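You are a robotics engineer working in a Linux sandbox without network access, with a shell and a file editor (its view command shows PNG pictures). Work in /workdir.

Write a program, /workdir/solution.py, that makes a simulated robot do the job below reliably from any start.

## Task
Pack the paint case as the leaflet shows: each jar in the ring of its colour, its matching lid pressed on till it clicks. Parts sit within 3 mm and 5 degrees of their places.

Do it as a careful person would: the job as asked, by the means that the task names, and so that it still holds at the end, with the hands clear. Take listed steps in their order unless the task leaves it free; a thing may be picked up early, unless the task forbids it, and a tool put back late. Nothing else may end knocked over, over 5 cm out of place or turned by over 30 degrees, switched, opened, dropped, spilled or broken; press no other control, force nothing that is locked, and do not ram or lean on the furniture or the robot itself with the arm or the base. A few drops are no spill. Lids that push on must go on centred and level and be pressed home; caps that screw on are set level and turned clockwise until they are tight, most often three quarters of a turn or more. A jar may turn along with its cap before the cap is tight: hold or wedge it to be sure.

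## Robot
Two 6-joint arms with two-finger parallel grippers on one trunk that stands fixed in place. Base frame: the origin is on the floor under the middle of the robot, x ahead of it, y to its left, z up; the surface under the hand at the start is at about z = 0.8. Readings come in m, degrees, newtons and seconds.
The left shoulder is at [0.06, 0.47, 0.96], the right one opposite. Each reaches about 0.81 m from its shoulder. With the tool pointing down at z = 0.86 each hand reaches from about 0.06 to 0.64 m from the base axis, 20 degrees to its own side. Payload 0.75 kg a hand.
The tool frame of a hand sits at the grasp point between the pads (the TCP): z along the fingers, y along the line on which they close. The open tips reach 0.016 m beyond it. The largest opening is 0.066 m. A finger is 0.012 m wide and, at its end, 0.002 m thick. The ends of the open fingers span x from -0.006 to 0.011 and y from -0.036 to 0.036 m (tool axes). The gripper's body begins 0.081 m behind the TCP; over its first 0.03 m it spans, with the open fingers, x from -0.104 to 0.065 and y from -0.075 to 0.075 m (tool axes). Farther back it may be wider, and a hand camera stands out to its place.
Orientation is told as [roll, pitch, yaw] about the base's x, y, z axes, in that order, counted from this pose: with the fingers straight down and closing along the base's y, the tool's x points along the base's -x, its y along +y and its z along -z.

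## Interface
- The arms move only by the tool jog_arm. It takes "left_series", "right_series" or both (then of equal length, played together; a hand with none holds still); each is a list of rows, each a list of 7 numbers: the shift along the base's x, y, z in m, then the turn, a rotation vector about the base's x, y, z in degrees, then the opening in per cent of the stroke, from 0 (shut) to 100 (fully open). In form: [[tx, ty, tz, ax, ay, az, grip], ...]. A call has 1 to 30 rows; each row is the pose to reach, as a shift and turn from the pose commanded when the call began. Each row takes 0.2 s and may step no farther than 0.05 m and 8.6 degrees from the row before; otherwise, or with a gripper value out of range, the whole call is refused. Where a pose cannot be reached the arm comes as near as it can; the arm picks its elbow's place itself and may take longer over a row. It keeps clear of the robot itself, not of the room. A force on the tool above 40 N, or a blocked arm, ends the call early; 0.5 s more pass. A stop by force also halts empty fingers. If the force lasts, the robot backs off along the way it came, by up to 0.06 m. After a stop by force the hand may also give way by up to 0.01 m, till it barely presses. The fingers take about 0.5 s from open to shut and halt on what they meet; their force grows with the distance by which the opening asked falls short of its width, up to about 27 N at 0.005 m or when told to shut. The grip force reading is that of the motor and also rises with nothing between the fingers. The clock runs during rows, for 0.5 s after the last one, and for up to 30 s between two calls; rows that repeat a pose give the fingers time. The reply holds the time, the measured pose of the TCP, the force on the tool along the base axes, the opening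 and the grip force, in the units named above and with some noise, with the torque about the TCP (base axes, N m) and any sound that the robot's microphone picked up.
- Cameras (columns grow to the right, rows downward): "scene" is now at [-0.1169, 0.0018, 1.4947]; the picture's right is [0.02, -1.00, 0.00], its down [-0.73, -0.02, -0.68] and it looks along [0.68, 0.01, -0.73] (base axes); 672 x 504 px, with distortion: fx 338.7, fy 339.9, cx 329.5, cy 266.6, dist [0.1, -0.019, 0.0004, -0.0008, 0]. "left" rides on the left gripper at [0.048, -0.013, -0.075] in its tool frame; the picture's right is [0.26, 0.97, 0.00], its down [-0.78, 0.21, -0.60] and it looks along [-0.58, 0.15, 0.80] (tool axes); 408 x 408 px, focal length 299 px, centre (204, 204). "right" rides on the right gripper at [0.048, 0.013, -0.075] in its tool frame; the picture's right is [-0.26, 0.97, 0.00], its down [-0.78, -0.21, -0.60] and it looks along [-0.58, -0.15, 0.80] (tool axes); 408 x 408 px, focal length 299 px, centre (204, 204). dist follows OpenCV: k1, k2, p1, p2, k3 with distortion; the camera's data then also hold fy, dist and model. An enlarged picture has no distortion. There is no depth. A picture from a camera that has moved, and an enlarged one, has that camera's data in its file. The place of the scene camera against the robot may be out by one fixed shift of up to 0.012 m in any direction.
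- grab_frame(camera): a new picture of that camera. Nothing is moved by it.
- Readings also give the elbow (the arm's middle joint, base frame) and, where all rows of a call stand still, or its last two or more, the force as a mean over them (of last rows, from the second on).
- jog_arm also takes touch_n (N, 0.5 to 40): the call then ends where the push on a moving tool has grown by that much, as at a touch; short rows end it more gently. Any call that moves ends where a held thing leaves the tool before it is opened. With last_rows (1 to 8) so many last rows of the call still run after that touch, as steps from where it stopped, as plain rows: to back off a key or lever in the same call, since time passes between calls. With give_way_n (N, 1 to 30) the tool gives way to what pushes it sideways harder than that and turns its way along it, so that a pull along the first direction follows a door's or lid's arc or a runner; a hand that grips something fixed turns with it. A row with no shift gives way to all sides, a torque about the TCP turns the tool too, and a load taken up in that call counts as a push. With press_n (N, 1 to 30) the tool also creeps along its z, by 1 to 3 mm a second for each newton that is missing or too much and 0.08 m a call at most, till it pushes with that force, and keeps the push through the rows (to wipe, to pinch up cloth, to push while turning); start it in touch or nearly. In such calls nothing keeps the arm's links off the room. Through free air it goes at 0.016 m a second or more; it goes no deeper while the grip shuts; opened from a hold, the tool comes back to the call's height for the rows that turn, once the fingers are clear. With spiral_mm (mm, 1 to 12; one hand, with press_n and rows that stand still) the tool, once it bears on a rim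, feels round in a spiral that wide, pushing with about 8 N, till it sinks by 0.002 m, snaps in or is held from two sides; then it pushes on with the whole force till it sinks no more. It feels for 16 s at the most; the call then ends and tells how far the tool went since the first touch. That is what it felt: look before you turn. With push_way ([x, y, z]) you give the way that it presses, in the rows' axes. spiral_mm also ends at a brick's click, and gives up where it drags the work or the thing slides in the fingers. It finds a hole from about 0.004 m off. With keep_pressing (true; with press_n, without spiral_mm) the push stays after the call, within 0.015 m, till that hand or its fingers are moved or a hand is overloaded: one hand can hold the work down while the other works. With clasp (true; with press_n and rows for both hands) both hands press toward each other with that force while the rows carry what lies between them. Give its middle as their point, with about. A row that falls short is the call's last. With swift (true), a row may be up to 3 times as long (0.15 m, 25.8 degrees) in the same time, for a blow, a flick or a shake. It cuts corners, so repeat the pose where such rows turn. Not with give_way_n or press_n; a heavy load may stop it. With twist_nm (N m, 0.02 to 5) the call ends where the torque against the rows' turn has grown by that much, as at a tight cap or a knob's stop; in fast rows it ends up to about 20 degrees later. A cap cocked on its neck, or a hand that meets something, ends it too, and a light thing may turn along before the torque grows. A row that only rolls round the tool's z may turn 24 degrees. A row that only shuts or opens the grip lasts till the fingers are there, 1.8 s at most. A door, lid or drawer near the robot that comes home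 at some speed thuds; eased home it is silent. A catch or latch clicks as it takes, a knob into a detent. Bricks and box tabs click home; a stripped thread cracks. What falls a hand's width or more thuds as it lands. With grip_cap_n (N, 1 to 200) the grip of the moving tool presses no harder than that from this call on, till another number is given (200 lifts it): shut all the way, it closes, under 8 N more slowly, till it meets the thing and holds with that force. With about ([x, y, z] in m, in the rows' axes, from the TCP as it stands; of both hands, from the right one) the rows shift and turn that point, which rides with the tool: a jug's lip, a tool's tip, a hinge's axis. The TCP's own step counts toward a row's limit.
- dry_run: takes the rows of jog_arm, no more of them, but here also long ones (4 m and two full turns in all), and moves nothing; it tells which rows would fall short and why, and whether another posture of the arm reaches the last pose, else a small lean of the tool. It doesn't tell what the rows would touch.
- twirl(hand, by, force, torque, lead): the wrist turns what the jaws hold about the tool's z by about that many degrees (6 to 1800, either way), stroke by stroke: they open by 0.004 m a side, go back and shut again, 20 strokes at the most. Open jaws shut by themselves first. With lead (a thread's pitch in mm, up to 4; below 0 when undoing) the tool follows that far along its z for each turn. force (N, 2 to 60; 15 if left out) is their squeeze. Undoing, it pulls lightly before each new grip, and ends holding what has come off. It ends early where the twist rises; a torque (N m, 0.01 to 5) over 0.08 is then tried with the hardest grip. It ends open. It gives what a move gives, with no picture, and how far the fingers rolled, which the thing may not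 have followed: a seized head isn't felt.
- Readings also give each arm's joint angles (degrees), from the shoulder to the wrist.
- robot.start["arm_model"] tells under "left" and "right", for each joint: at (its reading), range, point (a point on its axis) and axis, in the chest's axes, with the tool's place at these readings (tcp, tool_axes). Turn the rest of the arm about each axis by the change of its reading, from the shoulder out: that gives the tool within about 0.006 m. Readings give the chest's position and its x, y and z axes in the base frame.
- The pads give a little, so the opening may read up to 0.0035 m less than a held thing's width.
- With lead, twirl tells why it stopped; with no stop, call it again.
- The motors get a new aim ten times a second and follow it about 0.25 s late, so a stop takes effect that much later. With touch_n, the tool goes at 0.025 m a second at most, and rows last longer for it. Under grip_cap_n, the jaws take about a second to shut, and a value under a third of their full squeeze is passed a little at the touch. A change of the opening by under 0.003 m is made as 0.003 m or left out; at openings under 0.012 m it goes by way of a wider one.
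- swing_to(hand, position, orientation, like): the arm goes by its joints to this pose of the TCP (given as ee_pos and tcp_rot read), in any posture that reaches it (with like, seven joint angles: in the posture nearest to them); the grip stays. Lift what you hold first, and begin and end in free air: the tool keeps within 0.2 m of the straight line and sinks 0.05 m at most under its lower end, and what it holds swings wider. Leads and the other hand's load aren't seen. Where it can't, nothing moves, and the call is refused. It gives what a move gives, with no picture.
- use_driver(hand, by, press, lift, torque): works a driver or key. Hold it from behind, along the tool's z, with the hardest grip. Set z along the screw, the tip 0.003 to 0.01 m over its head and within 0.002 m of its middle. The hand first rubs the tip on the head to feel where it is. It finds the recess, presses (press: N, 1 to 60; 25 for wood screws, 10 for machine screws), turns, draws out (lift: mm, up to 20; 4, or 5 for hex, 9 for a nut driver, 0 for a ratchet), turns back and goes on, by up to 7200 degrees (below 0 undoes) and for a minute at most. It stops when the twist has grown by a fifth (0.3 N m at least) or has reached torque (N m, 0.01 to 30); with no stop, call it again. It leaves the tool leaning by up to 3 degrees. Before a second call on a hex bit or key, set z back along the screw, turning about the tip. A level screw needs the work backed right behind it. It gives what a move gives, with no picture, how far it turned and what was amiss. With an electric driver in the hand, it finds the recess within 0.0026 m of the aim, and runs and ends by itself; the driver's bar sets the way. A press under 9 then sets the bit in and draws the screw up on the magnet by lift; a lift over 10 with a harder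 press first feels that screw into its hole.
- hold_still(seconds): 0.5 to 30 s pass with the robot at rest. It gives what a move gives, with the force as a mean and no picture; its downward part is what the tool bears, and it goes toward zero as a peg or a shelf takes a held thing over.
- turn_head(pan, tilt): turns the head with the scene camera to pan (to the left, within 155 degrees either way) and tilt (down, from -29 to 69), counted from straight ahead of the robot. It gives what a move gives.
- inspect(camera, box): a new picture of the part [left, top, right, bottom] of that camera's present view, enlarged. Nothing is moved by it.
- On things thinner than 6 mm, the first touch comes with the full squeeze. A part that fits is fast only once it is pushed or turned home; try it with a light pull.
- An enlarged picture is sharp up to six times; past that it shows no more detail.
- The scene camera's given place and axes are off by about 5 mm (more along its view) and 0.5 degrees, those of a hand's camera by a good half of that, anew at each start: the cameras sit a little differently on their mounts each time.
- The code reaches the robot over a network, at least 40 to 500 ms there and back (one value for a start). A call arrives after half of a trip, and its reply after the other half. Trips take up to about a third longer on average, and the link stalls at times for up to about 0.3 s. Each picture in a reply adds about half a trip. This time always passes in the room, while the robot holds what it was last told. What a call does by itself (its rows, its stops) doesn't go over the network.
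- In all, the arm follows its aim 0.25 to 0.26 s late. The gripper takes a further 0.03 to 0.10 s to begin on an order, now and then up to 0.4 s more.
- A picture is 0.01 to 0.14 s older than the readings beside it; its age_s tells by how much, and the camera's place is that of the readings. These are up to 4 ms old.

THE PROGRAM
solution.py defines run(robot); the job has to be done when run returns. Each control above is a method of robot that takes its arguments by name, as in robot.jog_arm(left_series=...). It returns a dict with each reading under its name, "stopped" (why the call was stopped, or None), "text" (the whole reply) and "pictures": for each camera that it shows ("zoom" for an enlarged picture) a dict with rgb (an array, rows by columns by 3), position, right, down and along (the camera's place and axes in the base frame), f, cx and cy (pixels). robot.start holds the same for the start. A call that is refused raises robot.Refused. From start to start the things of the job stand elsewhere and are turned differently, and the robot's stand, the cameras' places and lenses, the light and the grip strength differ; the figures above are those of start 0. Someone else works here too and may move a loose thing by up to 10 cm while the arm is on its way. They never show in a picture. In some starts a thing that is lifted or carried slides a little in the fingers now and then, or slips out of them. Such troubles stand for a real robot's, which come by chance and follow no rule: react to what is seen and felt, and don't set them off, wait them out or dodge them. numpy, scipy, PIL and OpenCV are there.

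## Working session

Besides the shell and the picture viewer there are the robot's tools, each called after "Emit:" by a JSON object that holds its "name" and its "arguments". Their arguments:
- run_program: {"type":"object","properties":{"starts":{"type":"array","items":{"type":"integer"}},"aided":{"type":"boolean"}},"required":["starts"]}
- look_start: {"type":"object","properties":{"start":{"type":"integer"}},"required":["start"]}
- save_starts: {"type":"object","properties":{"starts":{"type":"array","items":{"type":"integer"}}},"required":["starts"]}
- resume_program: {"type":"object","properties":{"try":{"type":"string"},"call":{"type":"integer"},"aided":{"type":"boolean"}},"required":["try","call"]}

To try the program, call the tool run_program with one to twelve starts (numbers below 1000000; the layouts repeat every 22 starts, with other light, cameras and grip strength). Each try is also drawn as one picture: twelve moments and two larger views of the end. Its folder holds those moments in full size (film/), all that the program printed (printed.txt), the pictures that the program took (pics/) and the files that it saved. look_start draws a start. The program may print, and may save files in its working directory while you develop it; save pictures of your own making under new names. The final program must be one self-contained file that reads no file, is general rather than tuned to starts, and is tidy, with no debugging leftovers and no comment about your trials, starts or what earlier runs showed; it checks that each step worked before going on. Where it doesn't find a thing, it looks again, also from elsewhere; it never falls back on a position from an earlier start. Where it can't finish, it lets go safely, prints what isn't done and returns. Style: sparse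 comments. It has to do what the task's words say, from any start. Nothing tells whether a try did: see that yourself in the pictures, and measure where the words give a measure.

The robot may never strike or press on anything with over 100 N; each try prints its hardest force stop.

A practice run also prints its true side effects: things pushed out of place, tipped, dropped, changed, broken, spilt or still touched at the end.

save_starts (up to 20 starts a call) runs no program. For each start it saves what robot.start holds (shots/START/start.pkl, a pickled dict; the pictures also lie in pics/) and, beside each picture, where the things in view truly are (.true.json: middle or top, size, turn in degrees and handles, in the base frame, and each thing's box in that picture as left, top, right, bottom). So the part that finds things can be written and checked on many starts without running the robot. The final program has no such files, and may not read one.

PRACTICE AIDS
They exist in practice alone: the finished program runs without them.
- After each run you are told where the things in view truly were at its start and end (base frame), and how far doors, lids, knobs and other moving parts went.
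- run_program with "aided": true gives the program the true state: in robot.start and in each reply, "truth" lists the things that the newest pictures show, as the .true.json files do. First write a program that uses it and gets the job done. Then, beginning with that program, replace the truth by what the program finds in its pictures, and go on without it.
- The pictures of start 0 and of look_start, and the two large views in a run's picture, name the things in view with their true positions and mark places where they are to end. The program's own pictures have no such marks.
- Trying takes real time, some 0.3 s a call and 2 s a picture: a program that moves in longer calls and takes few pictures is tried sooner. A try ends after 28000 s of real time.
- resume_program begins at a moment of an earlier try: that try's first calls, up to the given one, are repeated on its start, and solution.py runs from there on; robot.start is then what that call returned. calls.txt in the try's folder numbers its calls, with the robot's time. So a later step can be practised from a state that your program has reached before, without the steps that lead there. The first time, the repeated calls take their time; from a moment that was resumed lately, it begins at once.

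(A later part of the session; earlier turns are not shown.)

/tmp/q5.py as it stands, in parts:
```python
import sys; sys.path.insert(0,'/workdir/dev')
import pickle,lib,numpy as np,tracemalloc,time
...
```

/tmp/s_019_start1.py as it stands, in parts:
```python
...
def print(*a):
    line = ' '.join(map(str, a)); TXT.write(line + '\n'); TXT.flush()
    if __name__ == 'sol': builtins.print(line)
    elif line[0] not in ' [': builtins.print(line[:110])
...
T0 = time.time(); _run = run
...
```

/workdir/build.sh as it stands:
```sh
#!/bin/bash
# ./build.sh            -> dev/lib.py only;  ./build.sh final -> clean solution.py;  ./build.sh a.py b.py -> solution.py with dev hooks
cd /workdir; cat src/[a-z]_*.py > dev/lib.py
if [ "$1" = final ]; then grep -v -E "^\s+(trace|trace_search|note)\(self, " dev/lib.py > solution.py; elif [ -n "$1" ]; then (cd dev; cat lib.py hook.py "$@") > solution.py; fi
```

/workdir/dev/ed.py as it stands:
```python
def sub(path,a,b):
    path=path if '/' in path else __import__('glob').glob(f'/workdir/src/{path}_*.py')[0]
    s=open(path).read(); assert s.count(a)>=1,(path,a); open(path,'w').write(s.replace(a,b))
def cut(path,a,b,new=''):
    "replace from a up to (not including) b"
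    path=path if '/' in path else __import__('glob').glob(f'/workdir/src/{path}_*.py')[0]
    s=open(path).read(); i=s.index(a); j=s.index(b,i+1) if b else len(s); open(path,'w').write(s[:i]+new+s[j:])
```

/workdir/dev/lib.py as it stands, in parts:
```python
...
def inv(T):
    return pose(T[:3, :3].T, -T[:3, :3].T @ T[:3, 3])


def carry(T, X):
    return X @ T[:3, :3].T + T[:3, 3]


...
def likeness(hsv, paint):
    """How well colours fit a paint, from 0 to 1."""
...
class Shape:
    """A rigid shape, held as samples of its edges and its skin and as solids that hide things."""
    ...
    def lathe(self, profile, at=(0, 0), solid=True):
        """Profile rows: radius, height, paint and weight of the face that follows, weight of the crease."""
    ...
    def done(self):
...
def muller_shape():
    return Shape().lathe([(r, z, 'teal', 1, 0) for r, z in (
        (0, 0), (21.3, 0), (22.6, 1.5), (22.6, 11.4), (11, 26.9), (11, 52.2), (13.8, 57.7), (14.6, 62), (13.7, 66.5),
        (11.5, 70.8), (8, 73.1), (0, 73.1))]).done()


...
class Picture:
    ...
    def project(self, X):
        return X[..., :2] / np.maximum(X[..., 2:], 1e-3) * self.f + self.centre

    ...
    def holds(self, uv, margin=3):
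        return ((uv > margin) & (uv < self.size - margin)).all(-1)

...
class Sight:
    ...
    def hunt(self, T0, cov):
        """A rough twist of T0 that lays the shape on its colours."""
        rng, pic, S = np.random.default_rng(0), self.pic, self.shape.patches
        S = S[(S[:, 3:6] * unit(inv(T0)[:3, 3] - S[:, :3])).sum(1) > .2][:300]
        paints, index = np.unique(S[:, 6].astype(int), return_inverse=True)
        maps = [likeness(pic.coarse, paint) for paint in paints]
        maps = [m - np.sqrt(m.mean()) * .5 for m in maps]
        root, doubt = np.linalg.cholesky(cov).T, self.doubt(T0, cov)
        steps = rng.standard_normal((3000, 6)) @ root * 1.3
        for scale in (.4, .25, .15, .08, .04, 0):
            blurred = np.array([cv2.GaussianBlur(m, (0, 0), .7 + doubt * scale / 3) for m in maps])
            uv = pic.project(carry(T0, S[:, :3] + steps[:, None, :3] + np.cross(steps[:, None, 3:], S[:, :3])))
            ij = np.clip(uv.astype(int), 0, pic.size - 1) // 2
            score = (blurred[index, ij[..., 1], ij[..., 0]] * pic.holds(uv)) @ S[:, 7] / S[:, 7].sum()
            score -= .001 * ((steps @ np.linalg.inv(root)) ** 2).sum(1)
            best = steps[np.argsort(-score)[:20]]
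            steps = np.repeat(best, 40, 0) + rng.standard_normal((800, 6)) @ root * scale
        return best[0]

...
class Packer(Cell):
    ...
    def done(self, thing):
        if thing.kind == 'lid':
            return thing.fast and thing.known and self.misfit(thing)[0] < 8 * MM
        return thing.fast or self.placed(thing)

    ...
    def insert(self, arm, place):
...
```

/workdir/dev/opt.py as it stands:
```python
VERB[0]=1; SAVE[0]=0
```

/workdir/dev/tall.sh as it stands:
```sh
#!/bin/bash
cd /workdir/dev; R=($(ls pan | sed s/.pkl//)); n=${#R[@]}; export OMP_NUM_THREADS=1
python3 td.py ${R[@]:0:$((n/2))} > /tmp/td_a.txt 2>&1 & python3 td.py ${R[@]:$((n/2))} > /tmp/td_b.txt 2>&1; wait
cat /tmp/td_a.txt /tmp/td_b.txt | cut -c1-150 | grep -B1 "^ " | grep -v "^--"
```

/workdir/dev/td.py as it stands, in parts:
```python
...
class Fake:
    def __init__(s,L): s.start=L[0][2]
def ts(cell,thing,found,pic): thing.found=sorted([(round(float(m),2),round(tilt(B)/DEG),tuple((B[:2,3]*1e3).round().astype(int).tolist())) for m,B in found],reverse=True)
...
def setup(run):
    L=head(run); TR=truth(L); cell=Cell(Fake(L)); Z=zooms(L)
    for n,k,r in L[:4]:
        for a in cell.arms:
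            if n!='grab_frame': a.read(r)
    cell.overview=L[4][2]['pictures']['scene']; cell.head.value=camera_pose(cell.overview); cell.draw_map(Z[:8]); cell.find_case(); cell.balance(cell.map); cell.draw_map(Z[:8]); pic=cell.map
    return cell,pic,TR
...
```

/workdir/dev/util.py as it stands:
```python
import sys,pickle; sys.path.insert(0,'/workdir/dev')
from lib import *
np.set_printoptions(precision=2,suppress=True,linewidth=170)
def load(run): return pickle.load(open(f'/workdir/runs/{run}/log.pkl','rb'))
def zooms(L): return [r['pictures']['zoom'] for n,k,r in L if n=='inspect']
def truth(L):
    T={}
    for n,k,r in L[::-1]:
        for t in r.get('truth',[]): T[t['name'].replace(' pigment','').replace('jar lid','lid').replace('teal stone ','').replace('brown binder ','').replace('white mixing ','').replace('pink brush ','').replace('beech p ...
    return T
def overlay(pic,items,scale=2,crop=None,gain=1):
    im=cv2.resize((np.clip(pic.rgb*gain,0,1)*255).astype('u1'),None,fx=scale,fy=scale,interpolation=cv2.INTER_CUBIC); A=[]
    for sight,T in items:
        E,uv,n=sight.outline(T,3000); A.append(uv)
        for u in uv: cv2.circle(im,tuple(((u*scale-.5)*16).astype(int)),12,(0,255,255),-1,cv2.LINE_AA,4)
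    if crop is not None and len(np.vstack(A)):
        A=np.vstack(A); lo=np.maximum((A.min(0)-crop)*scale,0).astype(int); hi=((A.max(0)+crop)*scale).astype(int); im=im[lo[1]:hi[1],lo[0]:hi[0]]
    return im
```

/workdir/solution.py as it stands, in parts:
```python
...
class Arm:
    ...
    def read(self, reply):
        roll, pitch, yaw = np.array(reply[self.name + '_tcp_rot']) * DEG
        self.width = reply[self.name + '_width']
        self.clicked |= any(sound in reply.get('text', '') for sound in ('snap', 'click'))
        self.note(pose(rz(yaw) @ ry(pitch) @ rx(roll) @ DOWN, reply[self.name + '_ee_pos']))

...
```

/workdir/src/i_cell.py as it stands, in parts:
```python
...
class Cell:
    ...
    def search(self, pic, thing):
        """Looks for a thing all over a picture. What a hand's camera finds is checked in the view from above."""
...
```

```bash
cd /workdir && python3 - <<'E'
import sys; sys.path.insert(0,'/workdir/dev')
from ed import *
cut('d',"        steps = rng.standard_normal((3000, 6))","            best = steps[np.argsort(-score)[:20]]","""
        def cover(steps, maps):
            uv = pic.project(carry(T0, S[:, :3] + steps[:, None, :3] + np.cross(steps[:, None, 3:], S[:, :3])))
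            ij = np.clip(uv.astype(int), 0, pic.size - 1) // 2
            return (maps[index, ij[..., 1], ij[..., 0]] * pic.holds(uv)) @ S[:, 7] / S[:, 7].sum()

        steps = rng.standard_normal((3000, 6)) @ root * 1.3
        for scale in (.4, .25, .15, .08, .04, 0):
            blurred = np.array([cv2.GaussianBlur(m, (0, 0), .7 + doubt * scale / 3) for m in paint_maps])
            score = np.concatenate([cover(some, blurred) for some in np.split(steps, len(steps) // 200)])
            score -= .001 * ((steps @ np.linalg.inv(root)) ** 2).sum(1)
""")
sub('d',"        maps = [likeness(pic.coarse, paint) for paint in paints]\n        maps = [m - np.sqrt(m.mean()) * .5 for m in maps]","        paint_maps = [m - np.sqrt(m.mean()) * .5 for m in (likeness(pic.coarse, paint) for paint in paints)]")
E
./build.sh; cd dev; python3 /tmp/q5.py; time python3 mem.py 026_start308 120 lib.py
```

```text
0 0 0 {'VmHWM': 90, 'VmRSS': 90} 0.4
pic 32 77 {'VmHWM': 175, 'VmRSS': 134} 1.1
ridges 49 72 {'VmHWM': 175, 'VmRSS': 169} 1.3
cell 53 53 {'VmHWM': 175, 'VmRSS': 171} 1.5
case 53 114 {'VmHWM': 217, 'VmRSS': 217} 3.3
balance 36 81 {'VmHWM': 217, 'VmRSS': 188} 3.9
search 53 92 {'VmHWM': 217, 'VmRSS': 206} 7.1
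search 53 103 {'VmHWM': 217, 'VmRSS': 208} 8.3
terrain 71 84 {'VmHWM': 217, 'VmRSS': 208} 8.4
plan 71 122 {'VmHWM': 236, 'VmRSS': 236} 8.5
imported {'VmHWM': 87, 'VmRSS': 87}
1 jog_arm {'VmHWM': 100, 'VmRSS': 100}
13 jog_arm {'VmHWM': 252, 'VmRSS': 209}
the pale divider is not where it was
end 46 inspect grab_frame {'VmHWM': 252, 'VmRSS': 221}
real	0m59.888s
user	1m18.926s
sys	0m0.208s
```

```bash
cd /workdir/dev && cp /tmp/td_a.txt /tmp/td_a_old.txt; cp /tmp/td_b.txt /tmp/td_b_old.txt; sed -i 's/def __init__(s,L): s.start=L\[0\]\[2\]/def __init__(s,L): s.start=L[0][2]/' td.py; time ./tall.sh | cut -c1-140; echo OLD; cat /tmp/td_a_old.txt /tmp/td_b_old.txt | grep -c "^ "; cat /tmp/td_a_old.txt /tmp/td_b_old.txt | grep -E "WRONG|MISSING" | cut -c1-100
```

```text
Still running in the background as job /tmp/bash_jobs.1000/823304033f08 (pid 31095).
```

```bash
J=/tmp/bash_jobs.1000/823304033f08; for i in $(seq 55); do [ -f $J/rc ] && break; sleep 10; done; cat $J/rc $J/stdout $J/stderr
```

```text
0
009_start117 39s
   black lid  (0.57, 20, (263, 422)) [(0.48, 49, (513, 229))]
019_start1 34s
   soap [ 1. -0.  1.] tilt 3/0 (0.47, 3, (385, -235)) [(0.3, 20, (343, -101))]
019_start4 33s
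   muller [ 4. -4. -4.] tilt 0/0 (0.82, 0, (467, -417)) [(0.71, 81, (446, -402))]
   bottle [-0. -1. -1.] tilt 1/0 (0.59, 1, (498, -314)) [(0.5, 22, (524, -326))]
019_start7 32s
   muller WRONG [ 6. -7. -8.] tilt 75/19 (0.69, 76, (373, -391)) [(0.29, 86, (417, -455))]
   pale divider [ 2. -2. -4.] tilt 0/0 (0.6, 0, (403, -239)) [(0.52, 1, (512, -218))]
020_start209 37s
   soap [-2.  1. -1.] tilt 2/0 (0.59, 2, (382, -301)) [(0.51, 85, (416, -319))]
020_start212 34s
   white jar WRONG [3. 2. 5.] tilt 30/0 (0.68, 30, (419, 234)) [(0.44, 28, (334, 299))]
020_start213 37s
   muller WRONG [ 2. -3. -2.] tilt 70/16 (0.58, 70, (529, -382)) [(0.21, 91, (542, -444))]
   pale divider [-2.  0. -4.] tilt 1/0 (0.61, 0, (571, -226)) [(0.5, 1, (668, -205))]
   black jar WRONG [ 12.   6. -10.] tilt 1/0 (0.86, 1, (601, 426)) [(0.25, 98, (622, 440))]
020_start216 37s
   soap [-4.  3.  7.] tilt 17/16 (0.43, 18, (279, -294)) [(0.33, 19, (411, -179))]
020_start217 33s
   white jar WRONG [ 6.  3. -0.] tilt 28/0 (0.65, 28, (497, 280)) [(0.52, 42, (410, 370))]
   black jar [-3. -1.  0.] tilt 91/90 (0.54, 92, (596, 307)) [(0.44, 91, (698, 103))]
020_start224 31s
   dark divider [ 7. -3. -5.] tilt 0/0 (0.77, 0, (634, -351)) [(0.7, 1, (355, 191))]
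024_start6 33s
   white jar WRONG [5. 4. 2.] tilt 28/0 (0.59, 28, (396, 389)) [(0.49, 42, (282, 451))]
OLD
20
   yellow lid WRONG [-2. -1.  4.] tilt 105/0 (0.68, 104, (317, 239)) [(-0.0, 0, (338, 331))]
   yellow lid WRONG [-5. -2.  5.] tilt 91/0 (0.68, 90, (461, 253)) []
   MISSING yellow lid [(-0.2, 46, (532, -221)), (-0.2, 1, (560, -232)), (-0.21, 24, (545, -228))]
   MISSING yellow lid [(0.07, 63, (596, -346)), (0.06, 63, (646, -347)), (0.06, 63, (597, -346))]
   white jar WRONG [3. 2. 5.] tilt 30/0 (0.68, 30, (419, 234)) [(0.44, 28, (334, 299))]
   blue jar WRONG [11.  8. -9.] tilt 1/0 (0.7, 1, (530, 534)) [(0.11, 51, (428, 293))]
   black jar WRONG [ 12.   6. -10.] tilt 1/0 (0.86, 1, (601, 427)) [(0.23, 49, (480, 452))]
   white jar WRONG [ 6.  3. -0.] tilt 28/0 (0.65, 28, (497, 280)) [(0.52, 42, (410, 370))]
   MISSING yellow lid [(0.06, 59, (713, -416)), (0.01, 86, (710, -415)), (0.01, 86, (710, -415))]

real	9m57.402s
user	19m31.264s
sys	0m2.423s
```

```bash
cd /workdir/dev && cat > t39.py <<'E'
from td import *
new=lib.muller_shape()
old=Shape().lathe([(r,z,'teal',1,0) for r,z in ((0, 0), (22.7, 0), (22.7, 10.2), (11.1, 25.7), (11, 49.5), (14.35, 56.5), (14.35, 64.8), (8.5, 72),(0, 72))]).done()
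for run in sys.argv[1:]:
    cell,pic,TR=setup(run); m=cell.things['muller']
    for nm,sh in(('old',old),('new',new)):
        m.shape=sh; m.known=False; m.hints=[]; cell.search(pic,m); print(run,nm,TR['muller']['tilt'],m.found[:7],flush=True)
E
python3 t39.py 019_start7 019_start4 & python3 t39.py 020_start213 019_start1; wait
```

```text
020_start213 old 16 [(0.59, 70, (530, -383)), (0.59, 70, (529, -382)), (0.59, 15, (549, -394)), (0.58, 15, (548, -394)), (0.47, 51, (523, -377)), (0.25, 88, (545, -440)), (0.24, 93, (562, -390))]
019_start7 old 19 [(0.66, 18, (385, -401)), (0.65, 75, (373, -391)), (0.6, 18, (381, -398)), (0.31, 94, (386, -399)), (0.27, 51, (388, -409)), (0.26, 44, (384, -401)), (0.25, 85, (413, -450))]
019_start7 new 19 [(0.68, 75, (375, -392)), (0.68, 17, (382, -398)), (0.65, 17, (380, -396)), (0.32, 101, (414, -456)), (0.29, 51, (386, -408)), (0.27, 44, (386, -402)), (0.27, 1, (386, -403))]
020_start213 new 16 [(0.58, 70, (529, -382)), (0.58, 70, (529, -382)), (0.58, 70, (528, -381)), (0.58, 15, (548, -393)), (0.57, 15, (546, -392)), (0.57, 14, (545, -391)), (0.19, 89, (543, -443))]
019_start4 old 0 [(0.82, 1, (468, -417)), (0.81, 1, (465, -415)), (0.81, 1, (465, -415)), (0.78, 0, (459, -411)), (0.71, 81, (446, -402)), (0.4, 94, (453, -407)), (0.35, 54, (435, -391))]
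019_start1 old 17 [(0.71, 16, (508, -383)), (0.7, 16, (506, -382)), (0.66, 71, (487, -370)), (0.49, 55, (486, -369)), (0.29, 28, (519, -386)), (0.26, 2, (510, -386)), (0.26, 2, (509, -385))]
019_start4 new 0 [(0.82, 0, (468, -417)), (0.82, 0, (465, -415)), (0.82, 0, (465, -415)), (0.82, 0, (462, -413)), (0.71, 81, (447, -402)), (0.7, 81, (446, -402)), (0.37, 27, (456, -409))]
019_start1 new 17 [(0.72, 16, (510, -385)), (0.69, 16, (504, -381)), (0.67, 16, (502, -379)), (0.65, 71, (493, -374)), (0.64, 72, (485, -369)), (0.64, 72, (484, -368)), (0.26, 2, (508, -385))]
```

```bash
cd /workdir; ls; ls runs 2>/dev/null | tail -5; cat build.sh; cat opt.py; wc -l solution.py; free -m; nproc
```

```text
build.sh
dev
pics
runs
shots
solution.py
src
start0
026_start312
026_start313
026_start315
026_start316
026_start317
#!/bin/bash
# ./build.sh            -> dev/lib.py only;  ./build.sh final -> clean solution.py;  ./build.sh a.py b.py -> solution.py with dev hooks
cd /workdir; cat src/[a-z]_*.py > dev/lib.py
if [ "$1" = final ]; then grep -v -E "^\s+(trace|trace_search|note)\(self, " dev/lib.py > solution.py; elif [ -n "$1" ]; then (cd dev; cat lib.py hook.py "$@") > solution.py; fi
2161 solution.py
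               total        used        free      shared  buff/cache   available
Mem:            3984         360        3609          13         252        3624
Swap:              0           0           0
2cat: opt.py: No such file or directory
```

```bash
cd /workdir; cat dev/opt.py; ./build.sh opt.py; wc -l solution.py; python3 -c "import ast;ast.parse(open('solution.py').read())"; wc -l src/*
```

```text
VERB[0]=1; SAVE[0]=0
2161 solution.py
   124 src/a_geom.py
   174 src/b_shapes.py
   158 src/c_models.py
   269 src/d_vision.py
    90 src/e_belief.py
   162 src/f_arm.py
    93 src/g_find.py
   141 src/h_plan.py
   312 src/i_cell.py
   565 src/j_job.py
  2088 total
```

Emit:
{"name": "run_program", "arguments": {"starts": [334,337,319,321,322,323,324,325], "aided": true}}

```text
start 334: the program ran to its end; ended at 973 s after 611 calls; force stops 0; side effects: none; picture: runs/027_start334/film.png
truly, at the start (base frame, m): beech paint case middle [0.516, -0.08, 0.817], turned -90.0 degrees; white pigment jar middle [0.535, 0.335, 0.831], turned -91.0 degrees; yellow pigment jar middle [0.603, 0.261, 0.831], turned -91.0 degrees; red pigment jar middle [0.607, 0.405, 0.831], turned -91.0 degrees; green pigment jar middle [0.629, 0.19, 0.831], turned 133.0 degrees; blue pigment jar middle [0.537, 0.407, 0.831], turned -91.0 degrees; black pigment jar middle [0.632, 0.325, 0.831], turned -22.0 degrees; pale divider middle [0.569, -0.356, 0.828], turned -90.0 degrees; dark divider middle [0.619, -0.356, 0.828], turned -90.0 degrees; teal stone muller middle [0.45, -0.405, 0.844], turned 137.0 degrees; brown binder bottle middle [0.489, -0.306, 0.851], turned -90.0 degrees; white mixing cup middle [0.401, -0.52, 0.828], turned -103.0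 degrees; pink brush soap middle [0.525, -0.39, 0.837], turned -148.0 degrees; white jar lid middle [0.43, 0.406, 0.813], turned 166.0 degrees; yellow jar lid middle [0.463, 0.265, 0.814], turned -91.0 degrees; red jar lid middle [0.531, 0.191, 0.814], turned -91.0 degrees
truly, at the end (base frame, m): beech paint case middle [0.514, -0.079, 0.817], turned -89.0 degrees; white pigment jar middle [0.544, 0.042, 0.832], turned -90.0 degrees; yellow pigment jar middle [0.545, -0.016, 0.832], turned -150.0 degrees; red pigment jar middle [0.545, -0.074, 0.832], turned -80.0 degrees; green pigment jar middle [0.48, 0.041, 0.832], turned 114.0 degrees; blue pigment jar middle [0.481, -0.017, 0.832], turned -104.0 degrees; black pigment jar middle [0.482, -0.076, 0.832], turned -91.0 degrees; pale divider middle [0.516, -0.172, 0.829], turned 91.0 degrees; dark divider middle [0.515, -0.172, 0.829], turned -179.0 degrees; teal stone muller middle [0.549, -0.141, 0.845], turned 158.0 degrees; brown binder bottle middle [0.552, -0.202, 0.852], turned -68.0 degrees; white mixing cup middle [0.481, -0.142, 0.837], turned -72.0 degrees; pink brush soap middle [0.481, -0.202, 0.838], turned -89.0 degrees; white jar lid middle [0.544, 0.042, 0.852], turned -72.0 degrees; yellow jar lid middle [0.545, -0.016, 0.852], turned -37.0 degrees; red jar lid middle [0.545, -0.074, 0.852], turned -91.0 degrees
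the yellow jar is caught on the way down
The case is packed.
END calls 611 t=1188 clock=973 267372

start 337: the program ran to its end; ended at 876 s after 580 calls; force stops 0; side effects: none; picture: runs/027_start337/film.png
truly, at the start (base frame, m): beech paint case middle [0.409, 0.054, 0.817], turned -82.0 degrees; white pigment jar middle [0.37, 0.434, 0.831], turned -90.0 degrees; yellow pigment jar middle [0.471, 0.354, 0.831], turned 161.0 degrees; red pigment jar middle [0.431, 0.522, 0.831], turned -128.0 degrees; green pigment jar middle [0.513, 0.277, 0.818], turned 94.0 degrees; blue pigment jar middle [0.337, 0.526, 0.831], turned -68.0 degrees; black pigment jar middle [0.466, 0.414, 0.831], turned 8.0 degrees; pale divider middle [0.4, -0.225, 0.828], turned -90.0 degrees; dark divider middle [0.45, -0.225, 0.828], turned -90.0 degrees; teal stone muller middle [0.388, -0.4, 0.841], turned -124.0 degrees; brown binder bottle middle [0.351, -0.176, 0.851], turned -1.0 degrees; white mixing cup middle [0.282, -0.355, 0.836], turned -109.0 degrees; pink brush soap middle [0.288, -0.249, 0.837], turned 142.0 degrees; white jar lid middle [0.267, 0.538, 0.812], turned 76.0 degrees; yellow jar lid middle [0.3, 0.362, 0.814], turned -90.0 degrees; red jar lid middle [0.37, 0.29, 0.814], turned -90.0 degrees
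truly, at the end (base frame, m): beech paint case middle [0.409, 0.054, 0.817], turned -82.0 degrees; white pigment jar middle [0.423, 0.177, 0.832], turned -122.0 degrees; yellow pigment jar middle [0.432, 0.121, 0.832], turned 109.0 degrees; red pigment jar middle [0.439, 0.063, 0.832], turned 180.0 degrees; green pigment jar middle [0.361, 0.169, 0.832], turned 52.0 degrees; blue pigment jar middle [0.368, 0.112, 0.832], turned -130.0 degrees; black pigment jar middle [0.376, 0.054, 0.832], turned -37.0 degrees; pale divider middle [0.421, -0.038, 0.829], turned -82.0 degrees; dark divider middle [0.421, -0.038, 0.829], turned -172.0 degrees; teal stone muller middle [0.452, -0.003, 0.845], turned -34.0 degrees; brown binder bottle middle [0.461, -0.063, 0.852], turned -3.0 degrees; white mixing cup middle [0.383, -0.012, 0.837], turned -81.0 degrees; pink brush soap middle [0.39, -0.074, 0.838], turned -172.0 degrees; white jar lid middle [0.423, 0.177, 0.852], turned 70.0 degrees; yellow jar lid middle [0.432, 0.121, 0.852], turned -119.0 degrees; red jar lid middle [0.439, 0.063, 0.852], turned -119.0 degrees
The case is packed.
END calls 580 t=1111 clock=876 264220

start 319: the program ran to its end; ended at 970 s after 701 calls; force stops 0; side effects: none; picture: runs/027_start319/film.png
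truly, at the start (base frame, m): beech paint case middle [0.444, 0.008, 0.817], turned -91.0 degrees; white pigment jar middle [0.457, 0.381, 0.831], turned -3.0 degrees; yellow pigment jar middle [0.562, 0.304, 0.831], turned -155.0 degrees; red pigment jar middle [0.607, 0.428, 0.818], turned 74.0 degrees; green pigment jar middle [0.571, 0.24, 0.831], turned 162.0 degrees; blue pigment jar middle [0.513, 0.459, 0.831], turned -127.0 degrees; black pigment jar middle [0.54, 0.384, 0.831], turned -90.0 degrees; pale divider middle [0.502, -0.265, 0.828], turned -87.0 degrees; dark divider middle [0.552, -0.262, 0.828], turned -87.0 degrees; teal stone muller middle [0.502, -0.383, 0.844], turned 104.0 degrees; brown binder bottle middle [0.441, -0.212, 0.851], turned -76.0 degrees; white mixing cup middle [0.404, -0.486, 0.822], turned 176.0 degrees; pink brush soap middle [0.388, -0.285, 0.837], turned -115.0 degrees; white jar lid middle [0.406, 0.503, 0.812], turned 35.0 degrees; yellow jar lid middle [0.36, 0.284, 0.812], turned 47.0 degrees; red jar lid middle [0.47, 0.24, 0.814], turned -90.0 degrees
truly, at the end (base frame, m): beech paint case middle [0.444, 0.008, 0.817], turned -90.0 degrees; white pigment jar middle [0.476, 0.128, 0.832], turned -52.0 degrees; yellow pigment jar middle [0.476, 0.07, 0.832], turned 174.0 degrees; red pigment jar middle [0.475, 0.012, 0.832], turned 40.0 degrees; green pigment jar middle [0.413, 0.128, 0.832], turned 141.0 degrees; blue pigment jar middle [0.412, 0.071, 0.832], turned -177.0 degrees; black pigment jar middle [0.411, 0.013, 0.832], turned -121.0 degrees; pale divider middle [0.443, -0.086, 0.829], turned -90.0 degrees; dark divider middle [0.442, -0.086, 0.829], turned 180.0 degrees; teal stone muller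 middle [0.477, -0.054, 0.845], turned 134.0 degrees; brown binder bottle middle [0.477, -0.118, 0.852], turned -62.0 degrees; white mixing cup middle [0.408, -0.054, 0.837], turned 39.0 degrees; pink brush soap middle [0.407, -0.116, 0.838], turned -91.0 degrees; white jar lid middle [0.476, 0.128, 0.852], turned -89.0 degrees; yellow jar lid middle [0.476, 0.07, 0.852], turned -146.0 degrees; red jar lid middle [0.475, 0.012, 0.852], turned -128.0 degrees
the bottle is caught on the way down
the right arm was stopped: stopped in row 5 (right hand): the held thing left the tool; the commanded pose is 
The case is packed.
END calls 701 t=1220 clock=970 267744

start 321: the program ran to its end; ended at 989 s after 604 calls; force stops 0; side effects: none; picture: runs/027_start321/film.png
truly, at the start (base frame, m): beech paint case middle [0.456, -0.047, 0.817], turned -88.0 degrees; white pigment jar middle [0.466, 0.356, 0.831], turned -112.0 degrees; yellow pigment jar middle [0.618, 0.301, 0.818], turned -86.0 degrees; red pigment jar middle [0.537, 0.437, 0.831], turned 33.0 degrees; green pigment jar middle [0.606, 0.198, 0.818], turned -92.0 degrees; blue pigment jar middle [0.462, 0.434, 0.831], turned -2.0 degrees; black pigment jar middle [0.531, 0.351, 0.831], turned -79.0 degrees; pale divider middle [0.5, -0.325, 0.828], turned -90.0 degrees; dark divider middle [0.55, -0.325, 0.828], turned -90.0 degrees; teal stone muller middle [0.533, -0.5, 0.841], turned -141.0 degrees; brown binder bottle middle [0.398, -0.348, 0.851], turned -134.0 degrees; white mixing cup middle [0.351, -0.464, 0.832], turned -126.0 degrees; pink brush soap middle [0.351, -0.279, 0.834], turned 103.0 degrees; white jar lid middle [0.391, 0.449, 0.813], turned 133.0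 degrees; yellow jar lid middle [0.39, 0.28, 0.814], turned -173.0 degrees; red jar lid middle [0.47, 0.19, 0.814], turned -90.0 degrees
truly, at the end (base frame, m): beech paint case middle [0.456, -0.047, 0.817], turned -88.0 degrees; white pigment jar middle [0.484, 0.074, 0.832], turned -131.0 degrees; yellow pigment jar middle [0.485, 0.017, 0.832], turned -10.0 degrees; red pigment jar middle [0.487, -0.042, 0.832], turned -57.0 degrees; green pigment jar middle [0.419, 0.072, 0.832], turned -133.0 degrees; blue pigment jar middle [0.421, 0.014, 0.832], turned -51.0 degrees; black pigment jar middle [0.424, -0.044, 0.832], turned -98.0 degrees; pale divider middle [0.459, -0.141, 0.829], turned -88.0 degrees; dark divider middle [0.459, -0.14, 0.829], turned -178.0 degrees; teal stone muller middle [0.494, -0.108, 0.845], turned 83.0 degrees; brown binder bottle middle [0.496, -0.17, 0.852], turned -112.0 degrees; white mixing cup middle [0.423, -0.111, 0.837], turned -45.0 degrees; pink brush soap middle [0.426, -0.172, 0.838], turned -178.0 degrees; white jar lid middle [0.484, 0.074, 0.852], turned 4.0 degrees; yellow jar lid middle [0.485, 0.017, 0.852], turned -92.0 degrees; red jar lid middle [0.487, -0.042, 0.852], turned -149.0 degrees
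The case is packed.
END calls 604 t=1193 clock=989 286452

start 322: the program ran to its end; ended at 914 s after 584 calls; force stops 0; side effects: none; picture: runs/027_start322/film.png
truly, at the start (base frame, m): beech paint case middle [0.369, -0.138, 0.817], turned -92.0 degrees; white pigment jar middle [0.398, 0.234, 0.831], turned -95.0 degrees; yellow pigment jar middle [0.461, 0.157, 0.831], turned -95.0 degrees; red pigment jar middle [0.475, 0.316, 0.831], turned 171.0 degrees; green pigment jar middle [0.459, 0.068, 0.831], turned -144.0 degrees; blue pigment jar middle [0.404, 0.306, 0.831], turned -95.0 degrees; black pigment jar middle [0.461, 0.255, 0.831], turned -77.0 degrees; pale divider middle [0.407, -0.434, 0.828], turned -93.0 degrees; dark divider middle [0.457, -0.436, 0.828], turned -93.0 degrees; teal stone muller middle [0.458, -0.58, 0.844], turned -145.0 degrees; brown binder bottle middle [0.349, -0.398, 0.851], turned 61.0 degrees; white mixing cup middle [0.384, -0.541, 0.836], turned 59.0 degrees; pink brush soap middle [0.295, -0.498, 0.837], turned 152.0 degrees; white jar lid middle [0.334, 0.312, 0.814], turned -95.0 degrees; yellow jar lid middle [0.322, 0.169, 0.814], turned -95.0 degrees; red jar lid middle [0.39, 0.104, 0.814], turned -98.0 degrees
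truly, at the end (base frame, m): beech paint case middle [0.369, -0.138, 0.817], turned -92.0 degrees; white pigment jar middle [0.404, -0.018, 0.832], turned -106.0 degrees; yellow pigment jar middle [0.402, -0.077, 0.832], turned -104.0 degrees; red pigment jar middle [0.4, -0.136, 0.832], turned 89.0 degrees; green pigment jar middle [0.34, -0.017, 0.832], turned -155.0 degrees; blue pigment jar middle [0.338, -0.075, 0.832], turned -121.0 degrees; black pigment jar middle [0.336, -0.132, 0.832], turned -149.0 degrees; pale divider middle [0.365, -0.232, 0.829], turned -92.0 degrees; dark divider middle [0.365, -0.231, 0.829], turned 178.0 degrees; teal stone muller middle [0.4, -0.201, 0.845], turned -97.0 degrees; brown binder bottle middle [0.4, -0.263, 0.852], turned 79.0 degrees; white mixing cup middle [0.332, -0.198, 0.837], turned 118.0 degrees; pink brush soap middle [0.33, -0.26, 0.838], turned -92.0 degrees; white jar lid middle [0.404, -0.018, 0.852], turned -36.0 degrees; yellow jar lid middle [0.402, -0.077, 0.852], turned -67.0 degrees; red jar lid middle [0.4, -0.136, 0.852], turned -124.0 degrees
the yellow jar is caught on the way down
The case is packed.
END calls 584 t=1142 clock=914 259460

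start 323: the program ran to its end; ended at 989 s after 627 calls; force stops 0; side effects: none; picture: runs/027_start323/film.png
truly, at the start (base frame, m): beech paint case middle [0.53, 0.06, 0.817], turned -90.0 degrees; white pigment jar middle [0.52, 0.434, 0.831], turned -90.0 degrees; yellow pigment jar middle [0.59, 0.362, 0.831], turned -90.0 degrees; red pigment jar middle [0.611, 0.52, 0.831], turned 60.0 degrees; green pigment jar middle [0.59, 0.29, 0.831], turned -90.0 degrees; blue pigment jar middle [0.503, 0.527, 0.831], turned 89.0 degrees; black pigment jar middle [0.572, 0.421, 0.831], turned -79.0 degrees; pale divider middle [0.555, -0.224, 0.828], turned -89.0 degrees; dark divider middle [0.605, -0.223, 0.828], turned -89.0 degrees; teal stone muller middle [0.536, -0.402, 0.84], turned -6.0 degrees; brown binder bottle middle [0.44, -0.14, 0.851], turned 10.0 degrees; white mixing cup middle [0.458, -0.373, 0.836], turned 89.0 degrees; pink brush soap middle [0.452, -0.253, 0.837], turned 118.0 degrees; white jar lid middle [0.45, 0.506, 0.814], turned -90.0 degrees; yellow jar lid middle [0.422, 0.36, 0.814], turned 57.0 degrees; red jar lid middle [0.521, 0.26, 0.814], turned 1.0 degrees
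truly, at the end (base frame, m): beech paint case middle [0.53, 0.06, 0.817], turned -90.0 degrees; white pigment jar middle [0.562, 0.18, 0.832], turned -121.0 degrees; yellow pigment jar middle [0.562, 0.122, 0.832], turned -91.0 degrees; red pigment jar middle [0.562, 0.064, 0.832], turned -3.0 degrees; green pigment jar middle [0.497, 0.181, 0.832], turned -111.0 degrees; blue pigment jar middle [0.497, 0.123, 0.832], turned 35.0 degrees; black pigment jar middle [0.498, 0.065, 0.832], turned -108.0 degrees; pale divider middle [0.53, -0.034, 0.829], turned -90.0 degrees; dark divider middle [0.53, -0.033, 0.829], turned -180.0 degrees; teal stone muller middle [0.565, -0.003, 0.845], turned 115.0 degrees; brown binder bottle middle [0.565, -0.065, 0.852], turned 40.0 degrees; white mixing cup middle [0.494, -0.003, 0.837], turned 99.0 degrees; pink brush soap middle [0.495, -0.064, 0.838], turned 90.0 degrees; white jar lid middle [0.562, 0.18, 0.852], turned -120.0 degrees; yellow jar lid middle [0.562, 0.122, 0.852], turned 7.0 degrees; red jar lid middle [0.562, 0.064, 0.852], turned 9.0 degrees
the soap is not where it was
The case is packed.
END calls 627 t=1213 clock=989 268336

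start 324: the program ran to its end; ended at 1363 s after 831 calls; force stops 0; side effects: none; picture: runs/027_start324/film.png
truly, at the start (base frame, m): beech paint case middle [0.342, -0.076, 0.817], turned -91.0 degrees; white pigment jar middle [0.387, 0.311, 0.831], turned 149.0 degrees; yellow pigment jar middle [0.46, 0.231, 0.831], turned -79.0 degrees; red pigment jar middle [0.504, 0.385, 0.827], turned -49.0 degrees; green pigment jar middle [0.43, 0.149, 0.831], turned -94.0 degrees; blue pigment jar middle [0.39, 0.388, 0.831], turned 52.0 degrees; black pigment jar middle [0.44, 0.293, 0.831], turned -94.0 degrees; pale divider middle [0.4, -0.375, 0.828], turned -90.0 degrees; dark divider middle [0.45, -0.375, 0.828], turned -90.0 degrees; teal stone muller middle [0.462, -0.493, 0.844], turned 55.0 degrees; brown binder bottle middle [0.383, -0.52, 0.851], turned -82.0 degrees; white mixing cup middle [0.249, -0.337, 0.832], turned -70.0 degrees; pink brush soap middle [0.268, -0.456, 0.837], turned -24.0 degrees; white jar lid middle [0.268, 0.373, 0.813], turned -10.0 degrees; yellow jar lid middle [0.277, 0.245, 0.814], turned -105.0 degrees; red jar lid middle [0.36, 0.154, 0.814], turned -94.0 degrees
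truly, at the end (base frame, m): beech paint case middle [0.342, -0.076, 0.817], turned -91.0 degrees; white pigment jar middle [0.375, 0.043, 0.832], turned 32.0 degrees; yellow pigment jar middle [0.375, -0.015, 0.832], turned -101.0 degrees; red pigment jar middle [0.374, -0.073, 0.832], turned -77.0 degrees; green pigment jar middle [0.312, 0.045, 0.832], turned -116.0 degrees; blue pigment jar middle [0.311, -0.013, 0.832], turned 60.0 degrees; black pigment jar middle [0.31, -0.071, 0.832], turned -115.0 degrees; pale divider middle [0.34, -0.169, 0.829], turned -91.0 degrees; dark divider middle [0.34, -0.169, 0.829], turned -1.0 degrees; teal stone muller middle [0.376, -0.139, 0.845], turned 104.0 degrees; brown binder bottle middle [0.374, -0.203, 0.852], turned -34.0 degrees; white mixing cup middle [0.306, -0.138, 0.837], turned -9.0 degrees; pink brush soap middle [0.305, -0.2, 0.838], turned 89.0 degrees; white jar lid middle [0.375, 0.043, 0.852], turned -154.0 degrees; yellow jar lid middle [0.375, -0.015, 0.852], turned -47.0 degrees; red jar lid middle [0.374, -0.073, 0.852], turned -15.0 degrees
the dark divider is not where it was
the white jar is not where it was
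the white jar is not to be seen
the white jar is not to be seen
the white jar is caught on the way down
the red jar does not go in
the white lid is not to be seen
the white lid is not to be seen
the white lid is not to be seen
The case is packed.
END calls 831 t=1603 clock=1363 273276

start 325: the program ran to its end; ended at 1182 s after 689 calls; force stops 0; side effects: none; picture: runs/027_start325/film.png
truly, at the start (base frame, m): beech paint case middle [0.407, 0.055, 0.817], turned -89.0 degrees; white pigment jar middle [0.369, 0.458, 0.831], turned 115.0 degrees; yellow pigment jar middle [0.441, 0.368, 0.831], turned -93.0 degrees; red pigment jar middle [0.456, 0.531, 0.831], turned -179.0 degrees; green pigment jar middle [0.504, 0.272, 0.818], turned -95.0 degrees; blue pigment jar middle [0.387, 0.531, 0.831], turned -166.0 degrees; black pigment jar middle [0.429, 0.434, 0.831], turned 58.0 degrees; pale divider middle [0.408, -0.227, 0.828], turned -97.0 degrees; dark divider middle [0.457, -0.233, 0.828], turned -97.0 degrees; teal stone muller middle [0.436, -0.391, 0.844], turned 6.0 degrees; brown binder bottle middle [0.369, -0.154, 0.851], turned 113.0 degrees; white mixing cup middle [0.331, -0.361, 0.836], turned -36.0 degrees; pink brush soap middle [0.343, -0.26, 0.837], turned 115.0 degrees; white jar lid middle [0.289, 0.519, 0.814], turned -35.0 degrees; yellow jar lid middle [0.262, 0.37, 0.813], turned 131.0 degrees; red jar lid middle [0.381, 0.27, 0.814], turned -15.0 degrees
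truly, at the end (base frame, m): beech paint case middle [0.407, 0.055, 0.817], turned -89.0 degrees; white pigment jar middle [0.436, 0.176, 0.832], turned 65.0 degrees; yellow pigment jar middle [0.438, 0.118, 0.832], turned -122.0 degrees; red pigment jar middle [0.438, 0.061, 0.832], turned -137.0 degrees; green pigment jar middle [0.372, 0.175, 0.832], turned 69.0 degrees; blue pigment jar middle [0.374, 0.117, 0.832], turned 139.0 degrees; black pigment jar middle [0.375, 0.059, 0.832], turned 19.0 degrees; pale divider middle [0.409, -0.038, 0.829], turned -89.0 degrees; dark divider middle [0.408, -0.038, 0.829], turned -179.0 degrees; teal stone muller middle [0.442, -0.007, 0.845], turned 77.0 degrees; brown binder bottle middle [0.445, -0.068, 0.852], turned 104.0 degrees; white mixing cup middle [0.373, -0.008, 0.837], turned -4.0 degrees; pink brush soap middle [0.373, -0.07, 0.838], turned -179.0 degrees; white jar lid middle [0.436, 0.176, 0.852], turned -83.0 degrees; yellow jar lid middle [0.438, 0.118, 0.852], turned 13.0 degrees; red jar lid middle [0.438, 0.061, 0.852], turned -53.0 degrees
the left arm was stopped: stopped in row 16 (left hand): the held thing left the tool; the commanded pose is n
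the left arm was stopped: stopped in row 4 (left hand): the held thing left the tool; the commanded pose is no
The case is packed.
END calls 689 t=1383 clock=1182 266396
```

```bash
cd /workdir; python3 dev/conv.py 027; ls runs/027_start324 runs/027_start324/film | head -40; cat dev/bias.py; python3 dev/bias.py 027
```

```text
runs/027_start324:
calls.txt
film
film.png
log.pkl
log.txt
pics
printed.txt
solution.py

runs/027_start324/film:
00_0s.png
01_71s.png
02_117s.png
03_162s.png
04_231s.png
05_319s.png
06_444s.png
07_621s.png
08_852s.png
09_998s.png
10_1169s.png
11_1363s.png
import re,glob,sys,numpy as np,collections
np.set_printoptions(precision=2,suppress=True,linewidth=170)
D=collections.defaultdict(list)
for f in sorted(sum((glob.glob(f'/workdir/runs/{p}_*/log.txt') for p in sys.argv[1:]),[])):
    seen=set()
    for l in open(f):
        m=re.match(r'\s*\[(\d+)\] (sunk|placed|review) (.*?) \[(.*?)\] true@(\d+) \[(.*?)\] tilt (\d+)',l)
        if not m or int(m[1])-int(m[5])>3: continue
        b=np.array(m[4].split(),float); t=np.array(m[6].split(),float)
        if np.abs(t).max()>6: continue
        name=m[3] if ' ' not in m[3] or 'divider' in m[3] else m[3].split()[1]; what=m[2]
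        if what=='review':
            what+='2' if name in seen else '1'; seen.add(name)
        D[name,what].append(np.r_[b[:3]-t,b[3:5],t[:2]])
for k in sorted(D):
    a=np.array(D[k]); print(k,len(a),'belief-true',a[:,:3].mean(0),'sd',a[:,:3].std(0),'tilt',a[:,3:5].mean(0),'true',a[:,5:].mean(0),a[:,5:].std(0))
('bottle', 'placed') 10 belief-true [-0.24  0.02  0.16] sd [0.56 0.65 0.04] tilt [ 0.04 -0.08] true [ 0.85 -0.07] [1.16 0.92]
('bottle', 'review1') 8 belief-true [0.04 0.04 0.18] sd [0.56 0.78 0.07] tilt [-0.08 -0.04] true [0.55 0.04] [1.09 0.93]
('bottle', 'review2') 8 belief-true [ 0.18 -0.14  0.21] sd [0.62 0.76 0.14] tilt [-0.22 -0.09] true [0.51 0.02] [1.12 0.91]
('bottle', 'sunk') 20 belief-true [-0.71  0.1   0.9 ] sd [0.64 0.58 0.29] tilt [0.2  0.12] true [0.61 0.33] [0.96 0.98]
('cup', 'placed') 8 belief-true [-0.13  0.28 -0.43] sd [0.49 0.48 0.02] tilt [ 0.07 -0.01] true [ 0.23 -0.13] [0.55 0.61]
('cup', 'review1') 8 belief-true [ 0.    0.44 -0.06] sd [0.5  0.53 0.07] tilt [-0.13 -0.04] true [ 0.23 -0.13] [0.55 0.61]
('cup', 'review2') 8 belief-true [0.01 0.36 0.12] sd [0.42 0.51 0.11] tilt [-0.18 -0.04] true [ 0.28 -0.14] [0.55 0.59]
('cup', 'sunk') 12 belief-true [-0.16  0.27  0.8 ] sd [0.45 0.4  0.2 ] tilt [0.08 0.03] true [ 0.18 -0.33] [0.43 0.87]
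('dark divider', 'placed') 8 belief-true [-0.07  0.01  0.19] sd [0.4  0.58 0.41] tilt [-0.54  0.17] true [-0.21 -0.3 ] [0.48 0.33]
('dark divider', 'sunk') 8 belief-true [-0.4   0.22 -0.14] sd [0.45 0.47 0.38] tilt [0.11 0.28] true [ 0.03 -0.3 ] [0.36 0.32]
('jar', 'placed') 48 belief-true [-0.38 -0.32  0.19] sd [0.52 0.59 0.38] tilt [0.02 0.03] true [-0.08  0.09] [0.69 0.65]
('jar', 'sunk') 48 belief-true [-0.06 -0.07  0.09] sd [0.53 0.49 0.4 ] tilt [ 0.11 -0.09] true [-0.08  0.14] [0.68 0.67]
('lid', 'placed') 24 belief-true [-0.23 -0.17  0.76] sd [0.43 0.5  0.61] tilt [ 0.39 -0.31] true [-0.03 -0.14] [0.56 0.53]
('lid', 'review1') 8 belief-true [-0.33 -0.19  0.79] sd [0.43 0.77 0.62] tilt [2.63 0.31] true [ 0.01 -0.04] [0.48 0.57]
('lid', 'review2') 16 belief-true [-0.2   0.03  0.9 ] sd [0.42 0.74 0.52] tilt [2.07 0.15] true [-0.   -0.37] [0.56 0.6 ]
('muller', 'placed') 8 belief-true [0.13 0.25 0.5 ] sd [0.39 0.54 0.03] tilt [ 0.04 -0.06] true [ 0.39 -0.53] [0.32 0.79]
('muller', 'review1') 8 belief-true [0.18 0.48 0.51] sd [0.49 0.61 0.09] tilt [ 0.32 -0.16] true [ 0.46 -0.66] [0.38 0.92]
('muller', 'review2') 8 belief-true [0.32 0.6  0.54] sd [0.27 0.56 0.1 ] tilt [ 0.42 -0.24] true [ 0.41 -0.68] [0.33 0.93]
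('muller', 'sunk') 11 belief-true [0.12 0.56 0.4 ] sd [0.42 0.41 0.26] tilt [0.09 0.01] true [ 0.03 -0.5 ] [0.6  0.57]
('pale divider', 'placed') 8 belief-true [ 0.31 -0.05  0.26] sd [0.48 0.39 0.31] tilt [-0.04 -0.6 ] true [ 0.26 -0.04] [0.44 0.41]
('pale divider', 'sunk') 8 belief-true [-0.3  -0.07  0.18] sd [0.38 0.6  0.14] tilt [0.05 0.08] true [0.39 0.09] [0.51 0.53]
('soap', 'placed') 9 belief-true [-0.03  0.04 -0.  ] sd [0.31 0.81 0.02] tilt [ 0.04 -0.1 ] true [ 0.03 -0.52] [0.58 1.11]
('soap', 'review1') 8 belief-true [ 0.16 -0.13  0.17] sd [0.31 0.83 0.16] tilt [ 0.14 -0.34] true [-0.09 -0.34] [0.5  1.04]
('soap', 'review2') 8 belief-true [0.34 0.01 0.33] sd [0.49 0.86 0.28] tilt [ 0.24 -0.49] true [-0.16 -0.48] [0.65 0.92]
('soap', 'sunk') 14 belief-true [-0.1   0.19  0.19] sd [0.39 0.86 0.38] tilt [0.04 0.1 ] true [-0.06 -0.18] [1.2  1.12]
```

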